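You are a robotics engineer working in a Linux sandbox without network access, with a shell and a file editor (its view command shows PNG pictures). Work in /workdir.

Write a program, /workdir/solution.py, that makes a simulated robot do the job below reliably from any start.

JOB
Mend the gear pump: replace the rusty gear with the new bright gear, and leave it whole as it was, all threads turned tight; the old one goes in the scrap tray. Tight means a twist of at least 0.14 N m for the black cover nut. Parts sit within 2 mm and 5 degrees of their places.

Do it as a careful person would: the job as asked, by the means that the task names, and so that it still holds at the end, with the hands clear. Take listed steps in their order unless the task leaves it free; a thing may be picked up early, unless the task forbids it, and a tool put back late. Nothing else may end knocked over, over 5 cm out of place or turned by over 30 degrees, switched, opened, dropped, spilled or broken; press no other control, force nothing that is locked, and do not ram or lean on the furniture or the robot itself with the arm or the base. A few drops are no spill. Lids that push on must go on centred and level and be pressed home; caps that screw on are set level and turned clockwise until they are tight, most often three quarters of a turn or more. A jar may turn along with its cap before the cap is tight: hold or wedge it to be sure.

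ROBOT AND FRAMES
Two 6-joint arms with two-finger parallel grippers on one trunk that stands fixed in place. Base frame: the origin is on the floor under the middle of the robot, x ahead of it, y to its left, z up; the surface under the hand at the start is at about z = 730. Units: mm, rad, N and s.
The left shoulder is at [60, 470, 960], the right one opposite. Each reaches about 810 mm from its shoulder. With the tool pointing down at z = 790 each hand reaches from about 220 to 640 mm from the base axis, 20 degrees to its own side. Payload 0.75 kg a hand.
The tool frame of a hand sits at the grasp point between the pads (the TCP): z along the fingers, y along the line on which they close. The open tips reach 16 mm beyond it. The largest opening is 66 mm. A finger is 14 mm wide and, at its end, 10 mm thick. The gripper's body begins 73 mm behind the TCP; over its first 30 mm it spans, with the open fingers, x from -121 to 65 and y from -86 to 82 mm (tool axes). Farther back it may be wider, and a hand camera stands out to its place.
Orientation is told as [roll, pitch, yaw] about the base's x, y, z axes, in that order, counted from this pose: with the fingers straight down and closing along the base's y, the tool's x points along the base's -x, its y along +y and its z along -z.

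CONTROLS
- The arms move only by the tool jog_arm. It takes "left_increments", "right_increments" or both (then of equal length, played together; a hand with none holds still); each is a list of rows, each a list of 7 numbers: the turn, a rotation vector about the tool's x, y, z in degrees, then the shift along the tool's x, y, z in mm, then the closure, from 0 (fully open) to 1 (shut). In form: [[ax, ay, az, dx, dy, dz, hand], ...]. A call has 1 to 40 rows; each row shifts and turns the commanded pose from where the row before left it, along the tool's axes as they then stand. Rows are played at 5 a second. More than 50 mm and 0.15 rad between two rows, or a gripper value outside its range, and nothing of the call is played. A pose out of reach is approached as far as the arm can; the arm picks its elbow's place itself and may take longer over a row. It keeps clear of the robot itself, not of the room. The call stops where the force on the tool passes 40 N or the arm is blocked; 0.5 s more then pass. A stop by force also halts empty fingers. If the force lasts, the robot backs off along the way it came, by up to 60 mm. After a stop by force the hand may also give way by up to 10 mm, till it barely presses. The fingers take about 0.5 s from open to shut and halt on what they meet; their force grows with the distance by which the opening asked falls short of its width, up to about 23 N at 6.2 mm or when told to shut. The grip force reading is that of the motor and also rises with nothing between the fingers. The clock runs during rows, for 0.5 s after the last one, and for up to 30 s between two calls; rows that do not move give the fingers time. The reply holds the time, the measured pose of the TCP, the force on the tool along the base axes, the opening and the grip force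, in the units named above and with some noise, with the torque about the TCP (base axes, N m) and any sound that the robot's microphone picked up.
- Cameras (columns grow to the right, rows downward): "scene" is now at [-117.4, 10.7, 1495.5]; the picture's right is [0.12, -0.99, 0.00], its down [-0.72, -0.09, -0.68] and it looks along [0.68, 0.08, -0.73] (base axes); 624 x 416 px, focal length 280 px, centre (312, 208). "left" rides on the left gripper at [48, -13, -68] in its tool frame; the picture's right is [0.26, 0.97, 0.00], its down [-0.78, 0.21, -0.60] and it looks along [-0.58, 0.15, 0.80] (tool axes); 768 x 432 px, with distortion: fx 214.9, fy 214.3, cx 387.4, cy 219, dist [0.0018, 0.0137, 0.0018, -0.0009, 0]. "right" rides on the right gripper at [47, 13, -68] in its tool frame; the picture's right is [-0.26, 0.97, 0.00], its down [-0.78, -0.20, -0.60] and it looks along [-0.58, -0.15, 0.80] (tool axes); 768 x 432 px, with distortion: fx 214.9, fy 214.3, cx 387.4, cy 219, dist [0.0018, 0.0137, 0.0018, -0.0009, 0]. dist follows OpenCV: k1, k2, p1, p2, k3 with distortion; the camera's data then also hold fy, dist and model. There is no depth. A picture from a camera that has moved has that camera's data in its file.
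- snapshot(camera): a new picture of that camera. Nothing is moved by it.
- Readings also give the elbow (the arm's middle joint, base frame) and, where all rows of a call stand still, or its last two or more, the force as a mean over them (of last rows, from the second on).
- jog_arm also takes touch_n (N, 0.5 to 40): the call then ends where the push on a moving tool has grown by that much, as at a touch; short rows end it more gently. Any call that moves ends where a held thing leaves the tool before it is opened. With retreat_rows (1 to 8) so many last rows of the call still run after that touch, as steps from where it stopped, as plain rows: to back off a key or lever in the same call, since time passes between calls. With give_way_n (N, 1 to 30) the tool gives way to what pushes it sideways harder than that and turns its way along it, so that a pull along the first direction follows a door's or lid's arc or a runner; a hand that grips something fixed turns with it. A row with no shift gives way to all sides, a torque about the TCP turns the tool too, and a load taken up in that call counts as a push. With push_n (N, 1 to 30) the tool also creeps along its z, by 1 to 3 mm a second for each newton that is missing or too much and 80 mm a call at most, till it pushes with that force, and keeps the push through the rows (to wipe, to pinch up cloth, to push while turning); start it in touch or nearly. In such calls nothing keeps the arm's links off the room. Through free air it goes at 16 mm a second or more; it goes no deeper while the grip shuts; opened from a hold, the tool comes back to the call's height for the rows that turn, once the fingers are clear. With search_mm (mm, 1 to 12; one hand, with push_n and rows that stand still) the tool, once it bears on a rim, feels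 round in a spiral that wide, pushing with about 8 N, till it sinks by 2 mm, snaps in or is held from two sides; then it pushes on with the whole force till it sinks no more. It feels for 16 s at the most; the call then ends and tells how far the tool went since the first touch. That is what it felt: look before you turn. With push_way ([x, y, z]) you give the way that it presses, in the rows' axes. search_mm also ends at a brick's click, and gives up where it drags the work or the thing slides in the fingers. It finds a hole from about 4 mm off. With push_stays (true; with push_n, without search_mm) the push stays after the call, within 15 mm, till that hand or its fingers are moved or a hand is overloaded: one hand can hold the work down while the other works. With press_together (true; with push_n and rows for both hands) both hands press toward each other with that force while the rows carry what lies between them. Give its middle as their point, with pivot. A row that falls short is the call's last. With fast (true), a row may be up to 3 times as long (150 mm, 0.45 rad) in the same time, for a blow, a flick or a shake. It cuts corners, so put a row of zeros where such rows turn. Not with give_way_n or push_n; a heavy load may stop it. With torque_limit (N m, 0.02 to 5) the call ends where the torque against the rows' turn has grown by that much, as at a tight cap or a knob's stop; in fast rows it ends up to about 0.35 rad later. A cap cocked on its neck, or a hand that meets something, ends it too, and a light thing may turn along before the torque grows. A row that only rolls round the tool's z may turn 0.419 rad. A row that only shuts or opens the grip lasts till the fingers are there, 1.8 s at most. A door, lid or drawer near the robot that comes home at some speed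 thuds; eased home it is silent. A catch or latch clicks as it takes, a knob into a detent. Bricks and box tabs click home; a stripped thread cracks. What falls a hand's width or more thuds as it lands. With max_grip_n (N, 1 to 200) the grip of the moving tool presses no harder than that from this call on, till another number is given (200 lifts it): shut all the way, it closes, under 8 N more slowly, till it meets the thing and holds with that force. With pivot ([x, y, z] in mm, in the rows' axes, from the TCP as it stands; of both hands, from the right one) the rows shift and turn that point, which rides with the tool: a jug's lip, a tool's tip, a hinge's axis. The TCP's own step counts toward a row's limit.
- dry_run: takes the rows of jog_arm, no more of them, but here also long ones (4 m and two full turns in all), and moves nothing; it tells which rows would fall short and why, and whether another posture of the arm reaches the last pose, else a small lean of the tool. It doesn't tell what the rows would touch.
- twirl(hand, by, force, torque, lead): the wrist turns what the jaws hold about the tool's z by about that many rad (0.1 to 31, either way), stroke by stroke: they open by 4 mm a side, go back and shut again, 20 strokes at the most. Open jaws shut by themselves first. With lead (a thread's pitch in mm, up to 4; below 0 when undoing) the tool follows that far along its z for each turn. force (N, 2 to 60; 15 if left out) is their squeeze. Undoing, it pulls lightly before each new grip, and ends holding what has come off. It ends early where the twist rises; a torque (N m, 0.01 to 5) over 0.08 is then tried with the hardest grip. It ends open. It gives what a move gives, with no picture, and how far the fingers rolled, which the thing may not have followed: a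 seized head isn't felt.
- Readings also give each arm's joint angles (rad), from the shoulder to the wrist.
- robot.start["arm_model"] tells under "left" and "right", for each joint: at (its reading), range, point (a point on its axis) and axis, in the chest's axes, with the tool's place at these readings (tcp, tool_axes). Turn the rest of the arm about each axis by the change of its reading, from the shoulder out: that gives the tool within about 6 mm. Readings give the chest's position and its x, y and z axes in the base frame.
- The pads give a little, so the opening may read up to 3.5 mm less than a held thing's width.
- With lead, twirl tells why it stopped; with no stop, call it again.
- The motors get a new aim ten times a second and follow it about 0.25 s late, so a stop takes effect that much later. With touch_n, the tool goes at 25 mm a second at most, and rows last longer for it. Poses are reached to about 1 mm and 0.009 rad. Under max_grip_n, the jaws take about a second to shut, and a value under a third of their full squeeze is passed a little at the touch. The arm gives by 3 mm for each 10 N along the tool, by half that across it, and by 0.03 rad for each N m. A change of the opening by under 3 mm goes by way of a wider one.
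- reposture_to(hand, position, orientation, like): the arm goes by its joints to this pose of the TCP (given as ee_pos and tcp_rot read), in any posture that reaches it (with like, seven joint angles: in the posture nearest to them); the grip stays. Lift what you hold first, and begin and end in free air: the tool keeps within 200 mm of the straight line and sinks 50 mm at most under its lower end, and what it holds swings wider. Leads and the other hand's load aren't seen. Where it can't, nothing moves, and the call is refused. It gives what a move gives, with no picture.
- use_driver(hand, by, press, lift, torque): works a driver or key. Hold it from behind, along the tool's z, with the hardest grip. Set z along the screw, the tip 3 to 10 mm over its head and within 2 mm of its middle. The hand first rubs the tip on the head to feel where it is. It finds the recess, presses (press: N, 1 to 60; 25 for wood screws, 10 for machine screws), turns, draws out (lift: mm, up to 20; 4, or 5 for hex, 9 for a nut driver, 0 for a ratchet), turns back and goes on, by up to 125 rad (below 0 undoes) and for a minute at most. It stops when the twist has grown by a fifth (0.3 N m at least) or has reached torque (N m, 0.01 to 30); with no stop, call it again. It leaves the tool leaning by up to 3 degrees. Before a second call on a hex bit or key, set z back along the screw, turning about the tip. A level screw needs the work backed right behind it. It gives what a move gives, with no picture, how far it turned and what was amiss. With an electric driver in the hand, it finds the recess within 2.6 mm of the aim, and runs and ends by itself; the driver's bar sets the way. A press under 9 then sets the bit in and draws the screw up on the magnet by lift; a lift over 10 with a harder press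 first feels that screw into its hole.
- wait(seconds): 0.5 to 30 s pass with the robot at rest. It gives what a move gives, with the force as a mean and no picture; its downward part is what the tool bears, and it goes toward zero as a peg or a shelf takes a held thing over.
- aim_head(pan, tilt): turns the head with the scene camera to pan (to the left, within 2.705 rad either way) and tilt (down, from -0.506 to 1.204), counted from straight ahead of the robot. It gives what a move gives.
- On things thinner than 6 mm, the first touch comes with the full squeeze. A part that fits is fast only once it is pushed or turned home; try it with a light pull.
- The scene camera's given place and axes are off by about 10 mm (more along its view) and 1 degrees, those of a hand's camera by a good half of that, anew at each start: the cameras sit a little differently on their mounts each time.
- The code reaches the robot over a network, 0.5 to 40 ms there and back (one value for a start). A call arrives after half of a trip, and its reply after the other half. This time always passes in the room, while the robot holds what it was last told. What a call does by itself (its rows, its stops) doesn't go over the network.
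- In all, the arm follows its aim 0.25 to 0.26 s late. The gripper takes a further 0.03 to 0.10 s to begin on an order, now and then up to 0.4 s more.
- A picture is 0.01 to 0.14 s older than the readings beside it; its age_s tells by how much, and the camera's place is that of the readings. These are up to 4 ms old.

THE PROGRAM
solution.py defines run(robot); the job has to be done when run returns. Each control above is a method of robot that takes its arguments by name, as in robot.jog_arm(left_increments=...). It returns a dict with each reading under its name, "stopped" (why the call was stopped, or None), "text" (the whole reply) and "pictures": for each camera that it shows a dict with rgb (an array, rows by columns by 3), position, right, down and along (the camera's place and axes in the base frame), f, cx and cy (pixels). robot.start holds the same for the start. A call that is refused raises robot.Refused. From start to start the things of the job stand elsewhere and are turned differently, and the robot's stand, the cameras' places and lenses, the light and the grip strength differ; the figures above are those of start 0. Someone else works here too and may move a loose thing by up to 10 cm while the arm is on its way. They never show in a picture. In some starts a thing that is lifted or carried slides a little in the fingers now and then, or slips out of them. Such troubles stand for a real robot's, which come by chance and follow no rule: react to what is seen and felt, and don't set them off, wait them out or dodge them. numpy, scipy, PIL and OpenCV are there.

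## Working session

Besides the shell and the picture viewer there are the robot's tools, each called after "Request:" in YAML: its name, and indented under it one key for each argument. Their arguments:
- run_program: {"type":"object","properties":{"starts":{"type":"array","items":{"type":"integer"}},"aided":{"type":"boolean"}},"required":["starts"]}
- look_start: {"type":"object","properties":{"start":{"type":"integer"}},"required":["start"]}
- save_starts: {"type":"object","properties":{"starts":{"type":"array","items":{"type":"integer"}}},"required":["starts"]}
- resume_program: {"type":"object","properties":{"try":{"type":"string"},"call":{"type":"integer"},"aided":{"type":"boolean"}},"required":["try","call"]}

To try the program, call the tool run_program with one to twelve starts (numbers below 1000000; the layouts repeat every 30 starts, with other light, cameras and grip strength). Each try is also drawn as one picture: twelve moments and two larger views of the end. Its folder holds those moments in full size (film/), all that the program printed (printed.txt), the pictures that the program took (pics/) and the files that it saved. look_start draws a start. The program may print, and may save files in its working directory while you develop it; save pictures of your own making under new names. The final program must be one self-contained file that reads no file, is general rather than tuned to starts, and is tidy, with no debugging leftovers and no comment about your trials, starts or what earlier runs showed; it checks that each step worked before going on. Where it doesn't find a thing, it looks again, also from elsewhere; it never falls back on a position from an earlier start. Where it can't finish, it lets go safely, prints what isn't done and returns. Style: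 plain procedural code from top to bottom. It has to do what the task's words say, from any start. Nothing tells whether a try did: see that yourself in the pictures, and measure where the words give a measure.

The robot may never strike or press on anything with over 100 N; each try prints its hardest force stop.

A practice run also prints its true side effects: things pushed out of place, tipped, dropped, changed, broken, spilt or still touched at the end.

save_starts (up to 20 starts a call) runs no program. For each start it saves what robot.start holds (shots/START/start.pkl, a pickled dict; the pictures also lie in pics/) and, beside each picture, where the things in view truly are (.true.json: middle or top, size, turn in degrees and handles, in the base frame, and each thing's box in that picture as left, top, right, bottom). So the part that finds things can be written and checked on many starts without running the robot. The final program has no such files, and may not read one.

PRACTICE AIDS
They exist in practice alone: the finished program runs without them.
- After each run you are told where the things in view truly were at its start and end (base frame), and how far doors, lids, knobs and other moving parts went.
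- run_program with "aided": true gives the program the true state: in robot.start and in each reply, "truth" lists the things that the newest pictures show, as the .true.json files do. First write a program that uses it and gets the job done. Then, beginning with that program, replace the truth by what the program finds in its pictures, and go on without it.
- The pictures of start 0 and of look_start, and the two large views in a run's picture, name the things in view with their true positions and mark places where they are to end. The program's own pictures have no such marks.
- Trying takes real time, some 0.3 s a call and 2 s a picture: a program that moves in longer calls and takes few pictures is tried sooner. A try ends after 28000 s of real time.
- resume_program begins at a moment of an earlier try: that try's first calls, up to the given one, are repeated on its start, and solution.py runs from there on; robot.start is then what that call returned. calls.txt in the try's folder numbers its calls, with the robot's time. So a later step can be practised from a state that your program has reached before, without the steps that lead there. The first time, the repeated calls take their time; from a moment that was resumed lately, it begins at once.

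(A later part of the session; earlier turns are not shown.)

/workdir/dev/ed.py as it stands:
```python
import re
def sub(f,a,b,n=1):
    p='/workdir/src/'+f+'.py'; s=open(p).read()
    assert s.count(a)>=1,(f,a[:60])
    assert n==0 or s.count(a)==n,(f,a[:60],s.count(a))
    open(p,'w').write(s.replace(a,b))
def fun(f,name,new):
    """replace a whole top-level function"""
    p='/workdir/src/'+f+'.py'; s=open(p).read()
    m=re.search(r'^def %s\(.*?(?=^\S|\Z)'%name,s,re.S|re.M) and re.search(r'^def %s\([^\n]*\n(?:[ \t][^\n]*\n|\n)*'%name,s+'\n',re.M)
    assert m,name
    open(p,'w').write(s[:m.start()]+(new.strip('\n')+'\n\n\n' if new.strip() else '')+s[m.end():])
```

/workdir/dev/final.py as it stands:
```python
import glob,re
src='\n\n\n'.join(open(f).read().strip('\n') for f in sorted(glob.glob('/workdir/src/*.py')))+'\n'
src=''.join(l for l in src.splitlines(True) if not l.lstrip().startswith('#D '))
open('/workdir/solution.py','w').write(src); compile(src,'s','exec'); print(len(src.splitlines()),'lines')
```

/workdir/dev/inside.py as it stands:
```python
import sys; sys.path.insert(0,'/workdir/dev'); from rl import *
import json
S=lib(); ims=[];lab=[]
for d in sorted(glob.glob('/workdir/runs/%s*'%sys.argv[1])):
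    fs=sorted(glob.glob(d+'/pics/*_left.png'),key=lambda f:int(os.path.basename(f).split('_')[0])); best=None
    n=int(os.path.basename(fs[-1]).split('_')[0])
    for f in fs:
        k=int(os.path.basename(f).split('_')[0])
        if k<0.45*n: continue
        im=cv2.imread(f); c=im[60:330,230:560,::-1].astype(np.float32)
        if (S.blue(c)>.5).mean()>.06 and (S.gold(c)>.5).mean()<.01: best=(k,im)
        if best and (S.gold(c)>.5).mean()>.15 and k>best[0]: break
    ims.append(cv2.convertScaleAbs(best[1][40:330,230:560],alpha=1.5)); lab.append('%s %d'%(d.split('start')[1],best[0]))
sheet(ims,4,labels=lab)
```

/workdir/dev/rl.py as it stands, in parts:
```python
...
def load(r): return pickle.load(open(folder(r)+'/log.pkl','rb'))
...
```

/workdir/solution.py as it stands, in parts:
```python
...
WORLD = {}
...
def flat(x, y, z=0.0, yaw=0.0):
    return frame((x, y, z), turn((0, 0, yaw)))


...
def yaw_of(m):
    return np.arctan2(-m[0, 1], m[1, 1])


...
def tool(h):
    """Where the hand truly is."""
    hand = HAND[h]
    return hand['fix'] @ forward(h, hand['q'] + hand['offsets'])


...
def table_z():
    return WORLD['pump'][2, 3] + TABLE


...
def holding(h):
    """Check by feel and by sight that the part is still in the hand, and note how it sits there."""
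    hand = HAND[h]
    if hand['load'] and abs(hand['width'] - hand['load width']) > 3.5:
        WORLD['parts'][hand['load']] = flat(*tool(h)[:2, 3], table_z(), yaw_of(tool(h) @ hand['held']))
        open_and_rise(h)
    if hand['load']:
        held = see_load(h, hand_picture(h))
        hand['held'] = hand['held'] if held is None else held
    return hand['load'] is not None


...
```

View /tmp/a.png

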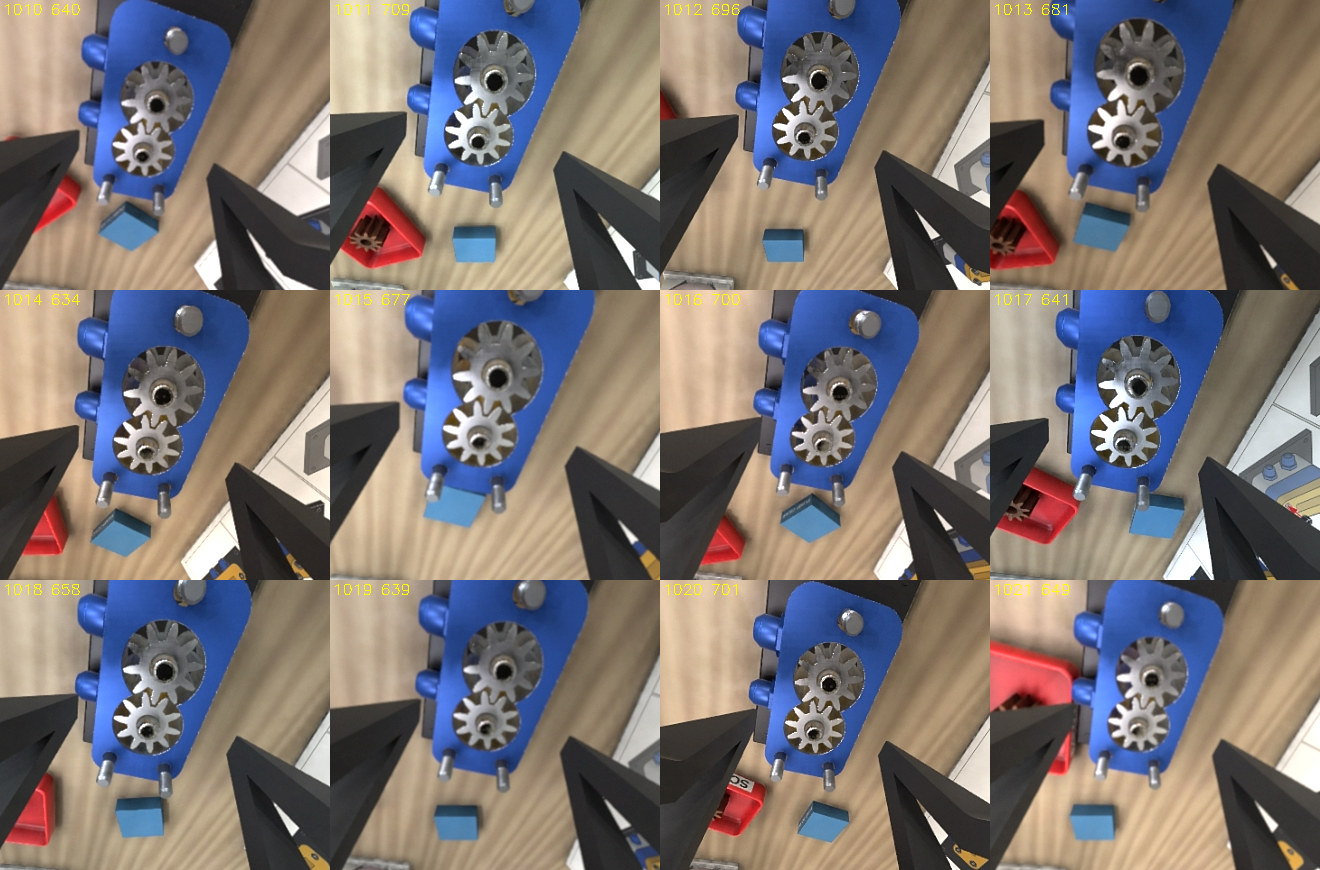

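View /workdir/runs/046_start1017/film.png

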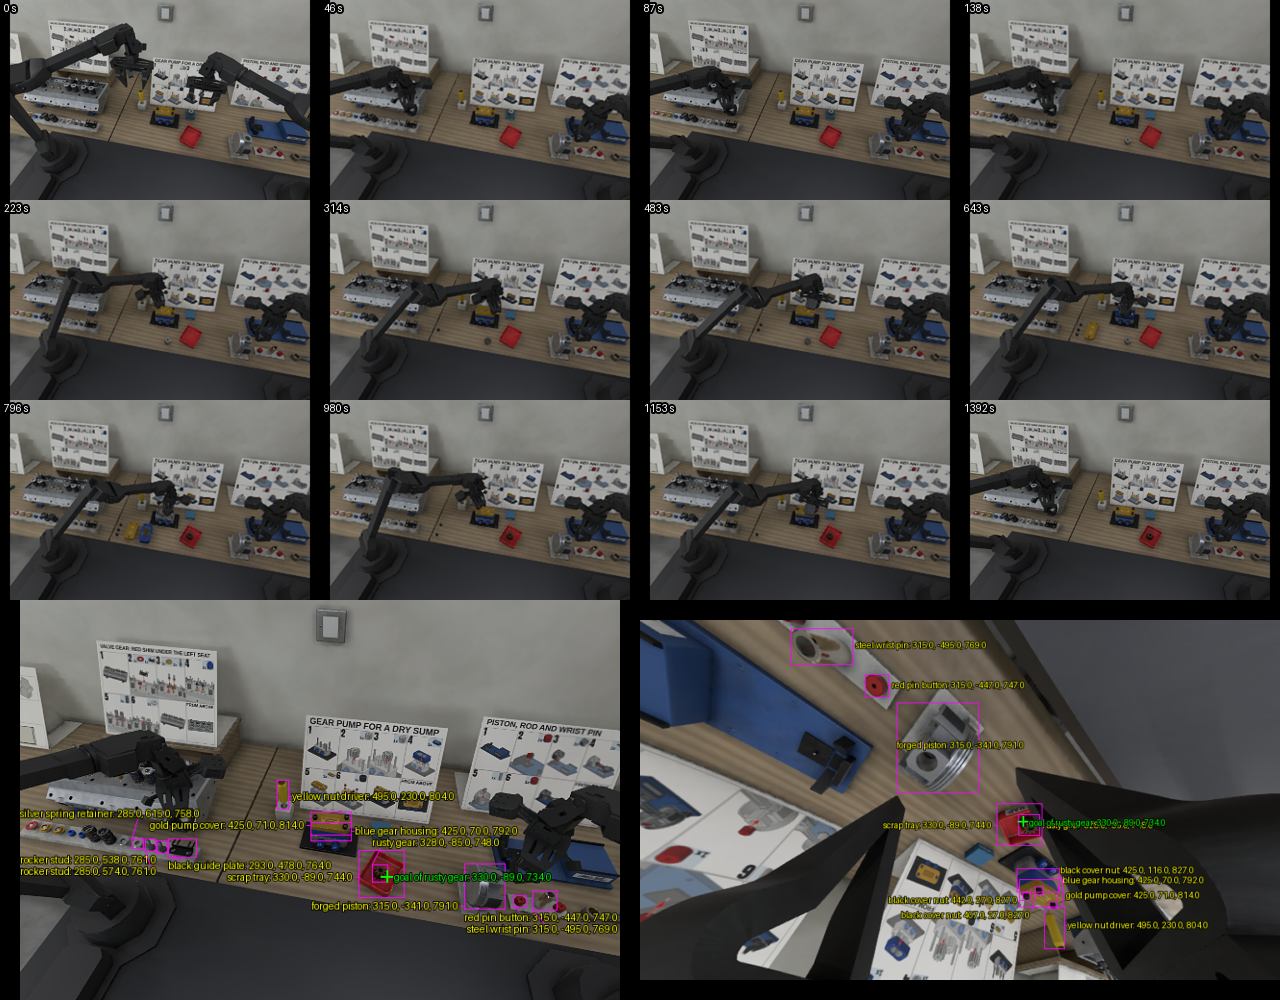

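```bash
cd /workdir; cat > dev/weak.py <<'E'
import sys,glob,numpy as np
sys.path.insert(0,'dev'); import rl
for d in sorted(sum([glob.glob('/workdir/runs/%s*'%a) for a in sys.argv[1:]],[])):
    try: L=[e for e in rl.load(d) if 'left_ft_force' in e['reply']]
    except OSError: continue
    tw=[i for i,e in enumerate(L) if 'twist_tight' in e['stack']]
    if not tw: continue
    g=np.median([L[i]['reply']['left_grasp_force'] for i in tw])
    free=[e['reply']['left_wrist_torque'][2] for e in L if e['stack'][-2:]==['screw_home','roll'] or e['stack'][-3:-1]==['screw_home','roll'] if not e['reply']['stopped']]
    print(d[14:],'grip',g,'free-run torque %.3f +- %.3f (%d)'%(np.mean(free),np.std(free),len(free)))
    if g<29:
        for run in np.split(tw,np.flatnonzero(np.diff(tw)>1)+1):
            print('   T',[L[i]['reply']['left_wrist_torque'][2] for i in run],'w',[L[i]['reply']['left_grip_width'] for i in run][-1])
E
python dev/weak.py 039 041 042 044 045
```

```text
039_start302 grip 21.0 free-run torque 0.024 +- 0.019 (18)
   T [0.14, 0.17, 0.21, 0.25, 0.19, 0.24, 0.18] w 13.4
   T [0.21, 0.22, 0.17, 0.21, 0.14, 0.15] w 13.6
   T [0.08, 0.15, 0.23, 0.23, 0.21, 0.18, 0.17, 0.19, 0.17] w 13.8
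   T [0.12, 0.21, 0.2, 0.23, 0.22, 0.2, 0.14] w 13.4
   T [0.04, 0.09, 0.23, 0.17, 0.22, 0.23, 0.22, 0.19, 0.16] w 13.5
   T [0.22, 0.18, 0.17, 0.17, 0.17, 0.15] w 13.3
039_start304 grip 33.1 free-run torque 0.016 +- 0.021 (18)
039_start305 grip 33.1 free-run torque 0.022 +- 0.023 (18)
039_start306 grip 23.1 free-run torque 0.011 +- 0.020 (18)
   T [0.04, 0.14, 0.19, 0.24, 0.26, 0.26] w 12.9
   T [0.23, 0.26, 0.23, 0.21, 0.23, 0.24, 0.22, 0.2] w 13.6
   T [0.12, 0.16, 0.22, 0.29] w 12.8
   T [0.23, 0.27, 0.26] w 12.5
   T [0.1, 0.16, 0.19, 0.2, 0.2, 0.24, 0.23, 0.24, 0.24, 0.23] w 13.4
   T [0.23, 0.22, 0.2, 0.2] w 13.6
039_start307 grip 33.0 free-run torque 0.029 +- 0.021 (18)
039_start309 grip 25.0 free-run torque 0.020 +- 0.026 (18)
   T [0.06, 0.16, 0.21, 0.29, 0.25] w 12.6
   T [0.25, 0.26] w 12.5
   T [0.09, 0.18, 0.2, 0.31] w 12.3
   T [0.3, 0.23] w 12.7
   T [0.05, 0.14, 0.16, 0.2, 0.22, 0.24, 0.26, 0.25] w 13.5
   T [0.31, 0.25] w 12.9
041_start320 grip 33.150000000000006 free-run torque 0.026 +- 0.022 (18)
041_start321 grip 20.95 free-run torque 0.022 +- 0.021 (18)
   T [0.2, 0.26, 0.22, 0.24, 0.2, 0.19] w 13.4
   T [0.28, 0.21, 0.23, 0.22, 0.19, 0.23, 0.16, 0.19] w 13.9
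   T [0.11, 0.14, 0.19, 0.22, 0.21, 0.19, 0.21, 0.2, 0.15] w 13.6
   T [0.21, 0.19, 0.19, 0.19, 0.21, 0.15] w 13.4
   T [0.24, 0.19, 0.19, 0.16, 0.16, 0.2] w 13.3
   T [0.23, 0.2, 0.2, 0.15, 0.18] w 13.3
041_start322 grip 27.95 free-run torque 0.017 +- 0.022 (18)
   T [0.03, 0.12, 0.24, 0.19, 0.3, 0.27] w 12.2
   T [0.27, 0.28] w 12.4
   T [0.07, 0.17, 0.23, 0.27, 0.29] w 12.3
   T [0.31, 0.29] w 12.8
   T [0.04, 0.1, 0.19, 0.28, 0.3] w 12.3
   T [0.25, 0.29] w 12.5
041_start323 grip 32.849999999999994 free-run torque 0.019 +- 0.020 (18)
041_start324 grip 31.0 free-run torque 0.019 +- 0.023 (18)
041_start325 grip 30.1 free-run torque 0.018 +- 0.020 (18)
041_start326 grip 32.8 free-run torque 0.019 +- 0.016 (18)
041_start327 grip 26.95 free-run torque 0.025 +- 0.017 (18)
   T [0.01, 0.1, 0.19, 0.24, 0.26, 0.27] w 12.6
   T [0.19, 0.25, 0.3] w 12.6
   T [0.07, 0.19, 0.24, 0.25, 0.28] w 12.6
   T [0.19, 0.24, 0.32] w 12.6
   T [0.0, 0.09, 0.17, 0.25, 0.27] w 12.6
   T [0.22, 0.32] w 12.5
041_start328 grip 27.1 free-run torque 0.017 +- 0.023 (18)
   T [0.11, 0.23, 0.24, 0.23, 0.27, 0.33] w 12.6
   T [0.25, 0.29] w 12.1
   T [0.09, 0.18, 0.28, 0.25] w 12.4
   T [0.27, 0.28] w 12.5
   T [0.05, 0.18, 0.25, 0.25, 0.28] w 12.6
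   T [0.27, 0.29] w 12.3
041_start329 grip 32.9 free-run torque 0.027 +- 0.022 (18)
041_start330 grip 30.9 free-run torque 0.018 +- 0.021 (18)
041_start331 grip 32.95 free-run torque 0.012 +- 0.021 (18)
042_start332 grip 33.1 free-run torque 0.032 +- 0.024 (18)
042_start333 grip 33.0 free-run torque 0.032 +- 0.025 (18)
042_start334 grip 33.0 free-run torque 0.019 +- 0.015 (18)
042_start335 grip 24.0 free-run torque 0.027 +- 0.030 (20)
   T [0.11, 0.22, 0.21, 0.22, 0.27, 0.28] w 12.3
   T [0.25, 0.26] w 12.5
   T [0.26, 0.25] w 12.4
   T [0.23, 0.28] w 12.5
   T [0.1, 0.14, 0.17, 0.28, 0.28] w 12.6
   T [0.26, 0.28] w 12.9
042_start336 grip 32.1 free-run torque 0.022 +- 0.020 (18)
042_start337 grip 25.0 free-run torque 0.024 +- 0.030 (18)
   T [0.08, 0.2, 0.23, 0.24, 0.21, 0.24, 0.2] w 13.4
   T [0.2, 0.25, 0.25, 0.26] w 12.7
   T [0.08, 0.14, 0.24, 0.27] w 12.7
   T [0.23, 0.24, 0.25, 0.25, 0.24, 0.22, 0.18, 0.18, 0.19] w 13.9
   T [0.03, 0.12, 0.16, 0.23, 0.26, 0.25] w 12.5
   T [0.25, 0.25, 0.23, 0.2, 0.24, 0.19, 0.2] w 13.4
042_start338 grip 33.1 free-run torque 0.031 +- 0.030 (18)
042_start363 grip 32.8 free-run torque 0.027 +- 0.019 (18)
042_start364 grip 33.0 free-run torque 0.019 +- 0.027 (18)
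042_start369 grip 32.0 free-run torque 0.016 +- 0.026 (18)
042_start399 grip 32.849999999999994 free-run torque 0.009 +- 0.023 (18)
044_start344 grip 30.1 free-run torque 0.031 +- 0.026 (18)
044_start519 grip 33.0 free-run torque 0.009 +- 0.022 (18)
045_start345 grip 24.8 free-run torque 0.030 +- 0.013 (6)
   T [0.09, 0.18, 0.19, 0.28, 0.25] w 12.7
   T [0.25, 0.28] w 12.4
045_start397 grip 32.0 free-run torque 0.017 +- 0.015 (6)
045_start549 grip 32.9 free-run torque 0.003 +- 0.030 (6)
045_start579 grip 23.9 free-run torque 0.008 +- 0.016 (6)
   T [0.17, 0.23, 0.28] w 13.2
   T [0.22, 0.25, 0.26] w 13.0
```

```bash
cd /workdir; python - <<'E'
import sys; sys.path.insert(0,'dev')
from ed import *
sub('d_handle','''        WORLD['parts'][hand['load']] = flat(*tool(h)[:2, 3], table_z(), yaw_of(tool(h) @ hand['held']))
''','''        print('The %s has slipped out of the %s hand.' % (hand['load'], h))
        WORLD['parts'][hand['load']] = flat(*tool(h)[:2, 3], table_z(), yaw_of(tool(h) @ hand['held']))
''',1)
E
python dev/final.py; diff /tmp/final_046.py solution.py; cp solution.py /tmp/final_047.py; rm -rf /tmp/src_047; cp -r src /tmp/src_047
```

```text
2107 lines
1465a1466
>         print('The %s has slipped out of the %s hand.' % (hand['load'], h))
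```

Request:
run_program:
  starts: [1022,1023,1024,1025,1026,1027,1028,1029,1030,1031]
  aided: false

```text
start 1022: the program ran to its end; ended at 1519 s after 952 calls; force stops 0; side effects: none; picture: runs/047_start1022/film.png
truly, at the start (base frame, mm): bright gear middle [444.0, -81.0, 764.0], turned -92.0 degrees; blue gear housing middle [425.0, 70.0, 792.0], turned -90.0 degrees; gold pump cover middle [425.0, 70.0, 814.0], turned -90.0 degrees; black cover nut middle [425.0, 116.0, 827.0], turned -90.0 degrees; black cover nut middle [407.0, 27.0, 827.0], turned -90.0 degrees; black cover nut middle [442.0, 27.0, 827.0], turned -90.0 degrees; scrap tray top [309.0, -153.0, 734.0], turned -101.0 degrees; yellow nut driver middle [495.0, 230.0, 804.0], turned -90.0 degrees; scrap tray middle [309.0, -153.0, 744.0], turned -101.0 degrees; forged piston middle [315.0, -341.0, 791.0], turned -90.0 degrees; gear carton middle [444.0, -81.0, 740.0], turned -92.0 degrees; black guide plate middle [293.0, 478.0, 764.0], turned -90.0 degrees; rocker stud middle [285.0, 538.0, 761.0], turned 90.0 degrees; gear pump leaflet middle [660.0, -3.0, 863.0], turned -87.0 degrees
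truly, at the end (base frame, mm): blue gear housing middle [425.0, 70.0, 792.0], turned -90.0 degrees; gold pump cover middle [425.0, 70.0, 814.0], turned -90.0 degrees; black cover nut middle [425.0, 116.0, 827.0], turned -32.0 degrees; black cover nut middle [407.0, 27.0, 827.0], turned 130.0 degrees; black cover nut middle [442.0, 27.0, 827.0], turned 132.0 degrees; rusty gear middle [309.0, -152.0, 748.0], turned -89.0 degrees; scrap tray top [309.0, -153.0, 734.0], turned -101.0 degrees; forged piston middle [315.0, -341.0, 791.0], turned -90.0 degrees; black guide plate middle [293.0, 478.0, 764.0], turned -90.0 degrees; red pin button middle [315.0, -447.0, 747.0], turned 90.0 degrees; steel wrist pin middle [315.0, -495.0, 769.0], turned 90.0 degrees; rocker stud middle [285.0, 538.0, 761.0], turned 90.0 degrees; rocker stud middle [285.0, 574.0, 761.0], turned 90.0 degrees; scrap tray middle [309.0, -153.0, 744.0], turned -101.0 degrees; silver spring retainer middle [285.0, 615.0, 758.0], turned 90.0 degrees; yellow nut driver middle [495.0, 230.0, 804.0], turned -90.0 degrees
The first nut stands 0.26 N m, as read at the wrist.
The second nut stands 0.22 N m, as read at the wrist.
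The third nut stands 0.27 N m, as read at the wrist.
The pump is mended.

start 1023: the program ran to its end; ended at 1396 s after 865 calls; force stops 0; side effects: none; picture: runs/047_start1023/film.png
truly, at the start (base frame, mm): bright gear middle [553.0, 39.0, 764.0], turned -68.0 degrees; blue gear housing middle [475.0, 170.0, 792.0], turned -90.0 degrees; gold pump cover middle [475.0, 170.0, 814.0], turned -90.0 degrees; black cover nut middle [475.0, 216.0, 827.0], turned -90.0 degrees; black cover nut middle [457.0, 127.0, 827.0], turned -90.0 degrees; black cover nut middle [492.0, 127.0, 827.0], turned -90.0 degrees; scrap tray top [410.0, -31.0, 734.0], turned 121.0 degrees; scrap tray middle [410.0, -31.0, 744.0], turned 121.0 degrees; forged piston middle [365.0, -241.0, 791.0], turned -90.0 degrees; yellow nut driver middle [545.0, 330.0, 804.0], turned -90.0 degrees; gear carton middle [553.0, 39.0, 740.0], turned -68.0 degrees; black guide plate middle [343.0, 578.0, 764.0], turned -90.0 degrees; red pin button middle [365.0, -347.0, 747.0], turned 90.0 degrees; steel wrist pin middle [365.0, -395.0, 769.0], turned 90.0 degrees; rocker stud middle [335.0, 638.0, 761.0], turned 90.0 degrees; rocker stud middle [335.0, 674.0, 761.0], turned 90.0 degrees
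truly, at the end (base frame, mm): blue gear housing middle [476.0, 170.0, 792.0], turned -90.0 degrees; gold pump cover middle [475.0, 170.0, 814.0], turned -90.0 degrees; black cover nut middle [475.0, 216.0, 827.0], turned 147.0 degrees; black cover nut middle [457.0, 127.0, 827.0], turned 124.0 degrees; black cover nut middle [492.0, 127.0, 827.0], turned 140.0 degrees; rusty gear middle [406.0, -30.0, 748.0], turned 15.0 degrees; scrap tray top [410.0, -31.0, 734.0], turned 121.0 degrees; steel wrist pin middle [365.0, -395.0, 769.0], turned 90.0 degrees; forged piston middle [365.0, -241.0, 791.0], turned -90.0 degrees; red pin button middle [365.0, -347.0, 747.0], turned 90.0 degrees; black guide plate middle [343.0, 578.0, 764.0], turned -90.0 degrees; yellow nut driver middle [545.0, 330.0, 804.0], turned -90.0 degrees; rocker stud middle [335.0, 638.0, 761.0], turned 90.0 degrees; rocker stud middle [335.0, 674.0, 761.0], turned 90.0 degrees; bushed connecting rod middle [365.0, -602.0, 742.0], turned -90.0 degrees; silver spring retainer middle [335.0, 715.0, 758.0], turned 90.0 degrees
The first nut stands 0.26 N m, as read at the wrist.
The second nut stands 0.26 N m, as read at the wrist.
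The third nut stands 0.30 N m, as read at the wrist.
The pump is mended.

start 1024: the program ran to its end; ended at 1518 s after 973 calls; force stops 0; side effects: none; picture: runs/047_start1024/film.png
truly, at the start (base frame, mm): bright gear middle [417.0, -73.0, 764.0], turned -78.0 degrees; blue gear housing middle [475.0, 120.0, 792.0], turned -90.0 degrees; gold pump cover middle [475.0, 120.0, 814.0], turned -90.0 degrees; black cover nut middle [475.0, 166.0, 827.0], turned -90.0 degrees; black cover nut middle [457.0, 77.0, 827.0], turned -90.0 degrees; black cover nut middle [492.0, 77.0, 827.0], turned -90.0 degrees; scrap tray top [575.0, -168.0, 734.0], turned -12.0 degrees; yellow nut driver middle [545.0, 280.0, 804.0], turned -90.0 degrees; gear carton middle [417.0, -73.0, 740.0], turned -78.0 degrees; forged piston middle [365.0, -291.0, 791.0], turned -90.0 degrees; scrap tray middle [575.0, -168.0, 744.0], turned -12.0 degrees; black guide plate middle [343.0, 528.0, 764.0], turned -90.0 degrees; red pin button middle [365.0, -397.0, 747.0], turned 90.0 degrees; steel wrist pin middle [365.0, -445.0, 769.0], turned 90.0 degrees; rocker stud middle [335.0, 588.0, 761.0], turned 90.0 degrees; gear pump leaflet middle [774.0, 126.0, 863.0], turned -88.0 degrees
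truly, at the end (base frame, mm): blue gear housing middle [475.0, 120.0, 792.0], turned -90.0 degrees; gold pump cover middle [475.0, 120.0, 814.0], turned -90.0 degrees; black cover nut middle [475.0, 166.0, 827.0], turned 129.0 degrees; black cover nut middle [457.0, 77.0, 827.0], turned 122.0 degrees; black cover nut middle [493.0, 77.0, 827.0], turned 138.0 degrees; rusty gear middle [577.0, -166.0, 748.0], turned -9.0 degrees; scrap tray top [576.0, -168.0, 734.0], turned -12.0 degrees; forged piston middle [365.0, -291.0, 791.0], turned -90.0 degrees; steel wrist pin middle [365.0, -445.0, 769.0], turned 90.0 degrees; red pin button middle [365.0, -397.0, 747.0], turned 90.0 degrees; black guide plate middle [343.0, 528.0, 764.0], turned -90.0 degrees; yellow nut driver middle [545.0, 280.0, 804.0], turned -90.0 degrees; gear carton middle [417.0, -74.0, 740.0], turned -78.0 degrees; scrap tray middle [576.0, -168.0, 744.0], turned -12.0 degrees; bushed connecting rod middle [365.0, -652.0, 742.0], turned -90.0 degrees
The housing has slipped out of the left hand.
The first nut stands 0.26 N m, as read at the wrist.
The second nut stands 0.27 N m, as read at the wrist.
The third nut stands 0.27 N m, as read at the wrist.
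The pump is mended.

start 1025: the program ran to its end; ended at 1474 s after 970 calls; force stops 0; side effects: none; picture: runs/047_start1025/film.png
truly, at the start (base frame, mm): bright gear middle [441.0, -162.0, 764.0], turned -68.0 degrees; blue gear housing middle [425.0, 70.0, 792.0], turned -90.0 degrees; gold pump cover middle [425.0, 70.0, 814.0], turned -90.0 degrees; black cover nut middle [425.0, 116.0, 827.0], turned -90.0 degrees; black cover nut middle [407.0, 27.0, 827.0], turned -90.0 degrees; black cover nut middle [442.0, 27.0, 827.0], turned -90.0 degrees; scrap tray top [266.0, -137.0, 734.0], turned -71.0 degrees; yellow nut driver middle [495.0, 230.0, 804.0], turned -90.0 degrees; scrap tray middle [266.0, -137.0, 744.0], turned -71.0 degrees; gear carton middle [441.0, -162.0, 740.0], turned -68.0 degrees; forged piston middle [315.0, -341.0, 791.0], turned -90.0 degrees; gear pump leaflet middle [678.0, -27.0, 863.0], turned -84.0 degrees; black guide plate middle [293.0, 478.0, 764.0], turned -90.0 degrees; rocker stud middle [285.0, 538.0, 761.0], turned 90.0 degrees; red pin button middle [315.0, -447.0, 747.0], turned 90.0 degrees
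truly, at the end (base frame, mm): blue gear housing middle [425.0, 70.0, 792.0], turned -90.0 degrees; gold pump cover middle [425.0, 70.0, 814.0], turned -90.0 degrees; black cover nut middle [425.0, 116.0, 827.0], turned 132.0 degrees; black cover nut middle [407.0, 27.0, 827.0], turned 127.0 degrees; black cover nut middle [442.0, 27.0, 827.0], turned 128.0 degrees; rusty gear middle [265.0, -132.0, 748.0], turned 16.0 degrees; scrap tray top [266.0, -131.0, 734.0], turned -71.0 degrees; forged piston middle [315.0, -341.0, 791.0], turned -90.0 degrees; black guide plate middle [293.0, 478.0, 764.0], turned -90.0 degrees; red pin button middle [315.0, -447.0, 747.0], turned 90.0 degrees; steel wrist pin middle [315.0, -495.0, 769.0], turned 90.0 degrees; rocker stud middle [285.0, 538.0, 761.0], turned 90.0 degrees; rocker stud middle [285.0, 574.0, 761.0], turned 90.0 degrees; scrap tray middle [266.0, -131.0, 744.0], turned -71.0 degrees; yellow nut driver middle [495.0, 230.0, 804.0], turned -90.0 degrees; silver spring retainer middle [285.0, 615.0, 758.0], turned 90.0 degrees
The old gear has slipped out of the left hand.
The first nut stands 0.27 N m, as read at the wrist.
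The second nut stands 0.29 N m, as read at the wrist.
The third nut stands 0.28 N m, as read at the wrist.
The pump is mended.

start 1026: the program ran to its end; ended at 1508 s after 921 calls; force stops 0; side effects: none; picture: runs/047_start1026/film.png
truly, at the start (base frame, mm): bright gear middle [475.0, -93.0, 764.0], turned -56.0 degrees; blue gear housing middle [425.0, 71.0, 792.0], turned -90.0 degrees; gold pump cover middle [425.0, 71.0, 814.0], turned -90.0 degrees; black cover nut middle [425.0, 116.0, 827.0], turned -90.0 degrees; black cover nut middle [407.0, 27.0, 827.0], turned -90.0 degrees; black cover nut middle [442.0, 27.0, 827.0], turned -90.0 degrees; scrap tray top [273.0, -126.0, 734.0], turned -94.0 degrees; yellow nut driver middle [495.0, 230.0, 804.0], turned -90.0 degrees; scrap tray middle [273.0, -126.0, 744.0], turned -94.0 degrees; forged piston middle [315.0, -341.0, 791.0], turned -90.0 degrees; gear carton middle [475.0, -93.0, 740.0], turned -56.0 degrees; black guide plate middle [293.0, 478.0, 764.0], turned -90.0 degrees; red pin button middle [315.0, -447.0, 747.0], turned 90.0 degrees; gear pump leaflet middle [666.0, 48.0, 863.0], turned -91.0 degrees; steel wrist pin middle [315.0, -495.0, 769.0], turned 90.0 degrees; rocker stud middle [285.0, 538.0, 761.0], turned 90.0 degrees
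truly, at the end (base frame, mm): blue gear housing middle [425.0, 70.0, 792.0], turned -90.0 degrees; gold pump cover middle [425.0, 70.0, 814.0], turned -90.0 degrees; black cover nut middle [425.0, 116.0, 827.0], turned 137.0 degrees; black cover nut middle [407.0, 27.0, 827.0], turned 133.0 degrees; black cover nut middle [442.0, 27.0, 827.0], turned 119.0 degrees; rusty gear middle [274.0, -120.0, 748.0], turned 0.0 degrees; scrap tray top [277.0, -120.0, 734.0], turned -94.0 degrees; forged piston middle [315.0, -341.0, 791.0], turned -90.0 degrees; black guide plate middle [293.0, 478.0, 764.0], turned -90.0 degrees; red pin button middle [315.0, -447.0, 747.0], turned 90.0 degrees; rocker stud middle [285.0, 538.0, 761.0], turned 90.0 degrees; steel wrist pin middle [315.0, -495.0, 769.0], turned 90.0 degrees; rocker stud middle [285.0, 574.0, 761.0], turned 90.0 degrees; silver spring retainer middle [285.0, 615.0, 758.0], turned 90.0 degrees; yellow nut driver middle [495.0, 230.0, 804.0], turned -90.0 degrees; scrap tray middle [277.0, -120.0, 744.0], turned -94.0 degrees
The first nut stands 0.27 N m, as read at the wrist.
The second nut stands 0.25 N m, as read at the wrist.
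The third nut stands 0.26 N m, as read at the wrist.
The pump is mended.

start 1027: the program ran to its end; ended at 1449 s after 974 calls; force stops 0; side effects: none; picture: runs/047_start1027/film.png
truly, at the start (base frame, mm): bright gear middle [521.0, -64.0, 764.0], turned -84.0 degrees; blue gear housing middle [425.0, 70.0, 792.0], turned -90.0 degrees; gold pump cover middle [425.0, 70.0, 814.0], turned -90.0 degrees; black cover nut middle [425.0, 116.0, 827.0], turned -90.0 degrees; black cover nut middle [407.0, 27.0, 827.0], turned -90.0 degrees; scrap tray top [326.0, -78.0, 734.0], turned -105.0 degrees; scrap tray middle [326.0, -78.0, 744.0], turned -105.0 degrees; yellow nut driver middle [495.0, 230.0, 804.0], turned -90.0 degrees; gear carton middle [521.0, -64.0, 740.0], turned -84.0 degrees; forged piston middle [315.0, -341.0, 791.0], turned -90.0 degrees; gear pump leaflet middle [707.0, 32.0, 863.0], turned -85.0 degrees; black guide plate middle [293.0, 478.0, 764.0], turned -90.0 degrees; red pin button middle [315.0, -447.0, 747.0], turned 90.0 degrees
truly, at the end (base frame, mm): blue gear housing middle [425.0, 70.0, 792.0], turned -90.0 degrees; gold pump cover middle [425.0, 70.0, 814.0], turned -90.0 degrees; black cover nut middle [425.0, 116.0, 827.0], turned 133.0 degrees; black cover nut middle [407.0, 27.0, 827.0], turned 128.0 degrees; black cover nut middle [442.0, 27.0, 827.0], turned 128.0 degrees; rusty gear middle [328.0, -80.0, 748.0], turned 7.0 degrees; scrap tray top [326.0, -79.0, 734.0], turned -105.0 degrees; forged piston middle [315.0, -341.0, 791.0], turned -90.0 degrees; black guide plate middle [293.0, 478.0, 764.0], turned -90.0 degrees; red pin button middle [315.0, -447.0, 747.0],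 turned 90.0 degrees; steel wrist pin middle [315.0, -495.0, 769.0], turned 90.0 degrees; rocker stud middle [285.0, 538.0, 761.0], turned 90.0 degrees; rocker stud middle [285.0, 574.0, 761.0], turned 90.0 degrees; yellow nut driver middle [495.0, 230.0, 804.0], turned -90.0 degrees; silver spring retainer middle [285.0, 615.0, 758.0], turned 90.0 degrees; scrap tray middle [326.0, -79.0, 744.0], turned -105.0 degrees
The first nut stands 0.26 N m, as read at the wrist.
The second nut stands 0.29 N m, as read at the wrist.
The third nut stands 0.30 N m, as read at the wrist.
The pump is mended.

start 1028: the program ran to its end; ended at 1463 s after 950 calls; force stops 0; side effects: none; picture: runs/047_start1028/film.png
truly, at the start (base frame, mm): bright gear middle [441.0, -87.0, 764.0], turned -119.0 degrees; blue gear housing middle [425.0, 71.0, 792.0], turned -90.0 degrees; gold pump cover middle [425.0, 71.0, 814.0], turned -90.0 degrees; black cover nut middle [425.0, 116.0, 827.0], turned -90.0 degrees; black cover nut middle [407.0, 27.0, 827.0], turned -90.0 degrees; black cover nut middle [442.0, 27.0, 827.0], turned -90.0 degrees; scrap tray top [302.0, -140.0, 734.0], turned -57.0 degrees; yellow nut driver middle [495.0, 230.0, 804.0], turned -90.0 degrees; scrap tray middle [302.0, -140.0, 744.0], turned -57.0 degrees; gear carton middle [441.0, -87.0, 740.0], turned -119.0 degrees; forged piston middle [315.0, -341.0, 791.0], turned -90.0 degrees; black guide plate middle [293.0, 478.0, 764.0], turned -90.0 degrees
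truly, at the end (base frame, mm): blue gear housing middle [425.0, 70.0, 792.0], turned -90.0 degrees; gold pump cover middle [425.0, 70.0, 814.0], turned -90.0 degrees; black cover nut middle [425.0, 116.0, 827.0], turned 137.0 degrees; black cover nut middle [407.0, 27.0, 827.0], turned 91.0 degrees; black cover nut middle [442.0, 27.0, 827.0], turned 132.0 degrees; rusty gear middle [300.0, -136.0, 748.0], turned -95.0 degrees; scrap tray top [296.0, -136.0, 734.0], turned -57.0 degrees; forged piston middle [315.0, -341.0, 791.0], turned -90.0 degrees; black guide plate middle [293.0, 478.0, 764.0], turned -90.0 degrees; red pin button middle [315.0, -447.0, 747.0], turned 90.0 degrees; steel wrist pin middle [315.0, -495.0, 769.0], turned 90.0 degrees; rocker stud middle [285.0, 538.0, 761.0], turned 90.0 degrees; rocker stud middle [285.0, 574.0, 761.0], turned 90.0 degrees; yellow nut driver middle [495.0, 230.0, 804.0], turned -90.0 degrees; scrap tray middle [296.0, -136.0, 744.0], turned -57.0 degrees; silver spring retainer middle [285.0, 615.0, 758.0], turned 90.0 degrees
The first nut stands 0.27 N m, as read at the wrist.
The second nut stands 0.26 N m, as read at the wrist.
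The third nut stands 0.27 N m, as read at the wrist.
The pump is mended.

start 1029: the program ran to its end; ended at 1652 s after 1083 calls; force stops 0; side effects: none; picture: runs/047_start1029/film.png
truly, at the start (base frame, mm): bright gear middle [500.0, -128.0, 764.0], turned -77.0 degrees; blue gear housing middle [475.0, 71.0, 792.0], turned -90.0 degrees; gold pump cover middle [475.0, 71.0, 814.0], turned -90.0 degrees; black cover nut middle [475.0, 116.0, 827.0], turned -90.0 degrees; black cover nut middle [457.0, 27.0, 827.0], turned -90.0 degrees; black cover nut middle [492.0, 27.0, 827.0], turned -90.0 degrees; scrap tray top [312.0, -56.0, 734.0], turned -96.0 degrees; forged piston middle [365.0, -341.0, 791.0], turned -90.0 degrees; gear carton middle [500.0, -128.0, 740.0], turned -77.0 degrees; scrap tray middle [312.0, -56.0, 744.0], turned -96.0 degrees; yellow nut driver middle [545.0, 230.0, 804.0], turned -90.0 degrees; red pin button middle [365.0, -447.0, 747.0], turned 90.0 degrees; steel wrist pin middle [365.0, -495.0, 769.0], turned 90.0 degrees; gear pump leaflet middle [736.0, 12.0, 863.0], turned -88.0 degrees; black guide plate middle [343.0, 478.0, 764.0], turned -90.0 degrees
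truly, at the end (base frame, mm): blue gear housing middle [475.0, 70.0, 792.0], turned -90.0 degrees; gold pump cover middle [475.0, 70.0, 814.0], turned -90.0 degrees; black cover nut middle [475.0, 116.0, 827.0], turned 137.0 degrees; black cover nut middle [457.0, 27.0, 827.0], turned -167.0 degrees; black cover nut middle [492.0, 27.0, 827.0], turned 118.0 degrees; rusty gear middle [313.0, -56.0, 748.0], turned -12.0 degrees; scrap tray top [312.0, -56.0, 734.0], turned -96.0 degrees; forged piston middle [365.0, -341.0, 791.0], turned -90.0 degrees; black guide plate middle [343.0, 478.0, 764.0], turned -90.0 degrees; red pin button middle [365.0, -447.0, 747.0], turned 90.0 degrees; steel wrist pin middle [365.0, -495.0, 769.0], turned 90.0 degrees; rocker stud middle [335.0, 538.0, 761.0], turned 90.0 degrees; rocker stud middle [335.0, 574.0, 761.0], turned 90.0 degrees; silver spring retainer middle [335.0, 615.0, 758.0], turned 90.0 degrees; yellow nut driver middle [545.0, 230.0, 804.0], turned -90.0 degrees; scrap tray middle [312.0, -56.0, 744.0], turned -96.0 degrees
The first nut stands 0.26 N m, as read at the wrist.
The second nut stands 0.26 N m, as read at the wrist.
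The third nut stands 0.26 N m, as read at the wrist.
The pump is mended.

start 1030: the program ran to its end; ended at 1460 s after 922 calls; force stops 0; side effects: none; picture: runs/047_start1030/film.png
truly, at the start (base frame, mm): bright gear middle [462.0, -58.0, 764.0], turned -83.0 degrees; blue gear housing middle [425.0, 71.0, 792.0], turned -90.0 degrees; gold pump cover middle [425.0, 71.0, 814.0], turned -90.0 degrees; black cover nut middle [425.0, 116.0, 827.0], turned -90.0 degrees; black cover nut middle [407.0, 27.0, 827.0], turned -90.0 degrees; black cover nut middle [442.0, 27.0, 827.0], turned -90.0 degrees; scrap tray top [265.0, -79.0, 734.0], turned -98.0 degrees; yellow nut driver middle [495.0, 230.0, 804.0], turned -90.0 degrees; scrap tray middle [265.0, -79.0, 744.0], turned -98.0 degrees; gear carton middle [462.0, -58.0, 740.0], turned -83.0 degrees; forged piston middle [315.0, -341.0, 791.0], turned -90.0 degrees; black guide plate middle [293.0, 478.0, 764.0], turned -90.0 degrees; rocker stud middle [285.0, 538.0, 761.0], turned 90.0 degrees; gear pump leaflet middle [675.0, 51.0, 863.0], turned -87.0 degrees; rocker stud middle [285.0, 574.0, 761.0], turned 90.0 degrees
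truly, at the end (base frame, mm): blue gear housing middle [424.0, 71.0, 792.0], turned -90.0 degrees; gold pump cover middle [425.0, 71.0, 814.0], turned -90.0 degrees; black cover nut middle [425.0, 116.0, 827.0], turned 130.0 degrees; black cover nut middle [407.0, 27.0, 827.0], turned 125.0 degrees; black cover nut middle [442.0, 27.0, 827.0], turned 32.0 degrees; rusty gear middle [267.0, -74.0, 748.0], turned 16.0 degrees; scrap tray top [266.0, -72.0, 734.0], turned -98.0 degrees; forged piston middle [315.0, -341.0, 791.0], turned -90.0 degrees; black guide plate middle [293.0, 478.0, 764.0], turned -90.0 degrees; red pin button middle [315.0, -447.0, 747.0], turned 90.0 degrees; steel wrist pin middle [315.0, -495.0, 769.0], turned 90.0 degrees; rocker stud middle [285.0, 538.0, 761.0], turned 90.0 degrees; rocker stud middle [285.0, 574.0, 761.0], turned 90.0 degrees; yellow nut driver middle [495.0, 230.0, 804.0], turned -90.0 degrees; silver spring retainer middle [285.0, 615.0, 758.0], turned 90.0 degrees; scrap tray middle [266.0, -72.0, 744.0], turned -98.0 degrees
The first nut stands 0.26 N m, as read at the wrist.
The second nut stands 0.28 N m, as read at the wrist.
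The third nut stands 0.27 N m, as read at the wrist.
The pump is mended.

start 1031: the program ran to its end; ended at 1487 s after 961 calls; force stops 0; side effects: none; picture: runs/047_start1031/film.png
truly, at the start (base frame, mm): bright gear middle [506.0, -58.0, 764.0], turned -72.0 degrees; blue gear housing middle [425.0, 70.0, 792.0], turned -90.0 degrees; gold pump cover middle [425.0, 70.0, 814.0], turned -90.0 degrees; black cover nut middle [425.0, 116.0, 827.0], turned -90.0 degrees; black cover nut middle [407.0, 27.0, 827.0], turned -90.0 degrees; black cover nut middle [442.0, 27.0, 827.0], turned -90.0 degrees; scrap tray top [277.0, -77.0, 734.0], turned -80.0 degrees; scrap tray middle [277.0, -77.0, 744.0], turned -80.0 degrees; gear carton middle [506.0, -58.0, 740.0], turned -72.0 degrees; forged piston middle [315.0, -341.0, 791.0], turned -90.0 degrees; yellow nut driver middle [495.0, 230.0, 804.0], turned -90.0 degrees; gear pump leaflet middle [693.0, 99.0, 863.0], turned -99.0 degrees; red pin button middle [315.0, -447.0, 747.0], turned 90.0 degrees
truly, at the end (base frame, mm): blue gear housing middle [425.0, 70.0, 792.0], turned -90.0 degrees; gold pump cover middle [425.0, 70.0, 814.0], turned -90.0 degrees; black cover nut middle [425.0, 116.0, 827.0], turned 129.0 degrees; black cover nut middle [407.0, 27.0, 827.0], turned 125.0 degrees; black cover nut middle [442.0, 27.0, 827.0], turned 125.0 degrees; rusty gear middle [278.0, -77.0, 748.0], turned 2.0 degrees; scrap tray top [277.0, -77.0, 734.0], turned -80.0 degrees; forged piston middle [315.0, -341.0, 791.0], turned -90.0 degrees; black guide plate middle [293.0, 478.0, 764.0], turned -90.0 degrees; red pin button middle [315.0, -447.0, 747.0], turned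 90.0 degrees; steel wrist pin middle [315.0, -495.0, 769.0], turned 90.0 degrees; rocker stud middle [285.0, 538.0, 761.0], turned 90.0 degrees; rocker stud middle [285.0, 574.0, 761.0], turned 90.0 degrees; yellow nut driver middle [495.0, 230.0, 804.0], turned -90.0 degrees; silver spring retainer middle [285.0, 615.0, 758.0], turned 90.0 degrees; scrap tray middle [277.0, -77.0, 744.0], turned -80.0 degrees
The housing has slipped out of the left hand.
The first nut stands 0.26 N m, as read at the wrist.
The second nut stands 0.31 N m, as read at the wrist.
The third nut stands 0.27 N m, as read at the wrist.
The pump is mended.
```

```bash
cd /workdir; python - <<'E'
import sys,glob,numpy as np
sys.path.insert(0,'dev'); import rl
rows=[]
for d in sorted(glob.glob('runs/04[1245]*')):
    try: L=rl.load(d)
    except OSError: continue
    seen={}; first=None
    for e in L:
        t=e['reply'].get('truth')
        if not t: continue
        t=t['things'] if isinstance(t,dict) else t
        for x in t:
            if x['name'].endswith('cover nut') and 'centre' in x and x['centre'][2]>820:
                if first is None: first=x['centre'][2]
                seen[tuple((np.array(x['centre'][:2])/17.5).round())]=(x['centre'][2],x['yaw'])
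    for z,y in seen.values(): rows.append((y,round(z-first,2),z,d[5:]))
for r in sorted(rows):
    if not 110<r[0]<150 and abs(r[0]+90)>1: print(r)
u=np.array([r[1] for r in rows if 110<r[0]<150]); print('usual angle: z against start',u.min(),u.max(),len(u))
E
python dev/inside.py 047
```

```text
(-169.0, 0.0, 827.0, '042_start399')
(-161.0, 0.0, 827.0, '041_start331')
(-153.0, 9.0, 836.0, '044_start519')
(-153.0, 10.0, 837.0, '042_start399')
(-56.0, 0.0, 827.0, '042_start399')
(-48.0, 0.0, 827.0, '042_start369')
(-33.0, 12.0, 839.0, '042_start369')
(-31.0, 9.0, 836.0, '042_start399')
(-23.0, 0.0, 827.0, '042_start338')
(29.0, 31.0, 858.0, '042_start334')
(30.0, 29.0, 856.0, '041_start329')
(38.0, 0.0, 827.0, '041_start327')
(76.0, 0.0, 827.0, '045_start579')
(89.0, 12.0, 839.0, '045_start579')
(99.0, 0.0, 827.0, '042_start335')
(150.0, 11.0, 838.0, '042_start336')
(150.0, 15.0, 842.0, '042_start337')
(150.0, 15.0, 842.0, '044_start519')
(150.0, 18.0, 845.0, '041_start322')
(150.0, 29.0, 856.0, '042_start339')
(150.0, 30.0, 857.0, '041_start322')
(150.0, 31.0, 858.0, '041_start326')
(150.0, 36.0, 863.0, '041_start327')
(150.0, 37.0, 864.0, '041_start323')
(150.0, 43.0, 870.0, '045_start549')
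(151.0, 10.0, 837.0, '042_start369')
(151.0, 17.0, 844.0, '045_start397')
(151.0, 18.0, 845.0, '045_start579')
(151.0, 26.0, 853.0, '041_start324')
(151.0, 26.0, 853.0, '044_start344')
(151.0, 29.0, 856.0, '041_start324')
(151.0, 32.0, 859.0, '041_start320')
(151.0, 32.0, 859.0, '045_start397')
(151.0, 35.0, 862.0, '045_start549')
(151.0, 37.0, 864.0, '045_start345')
(151.0, 38.0, 865.0, '045_start579')
(152.0, 10.0, 837.0, '041_start331')
(152.0, 19.0, 846.0, '041_start330')
(152.0, 33.0, 860.0, '042_start337')
(152.0, 35.0, 862.0, '042_start335')
(153.0, 14.0, 841.0, '041_start328')
(153.0, 17.0, 844.0, '041_start320')
(153.0, 32.0, 859.0, '041_start328')
(155.0, 16.0, 843.0, '041_start329')
(155.0, 16.0, 843.0, '044_start519')
(155.0, 34.0, 861.0, '042_start399')
(155.0, 36.0, 863.0, '041_start324')
(155.0, 36.0, 863.0, '042_start336')
(156.0, 11.0, 838.0, '042_start364')
(156.0, 30.0, 857.0, '042_start338')
(157.0, 38.0, 865.0, '042_start334')
(163.0, 31.0, 858.0, '042_start334')
(176.0, 0.0, 827.0, '044_start519')
(176.0, 7.0, 834.0, '042_start339')
usual angle: z against start 0.0 32.0 106
```

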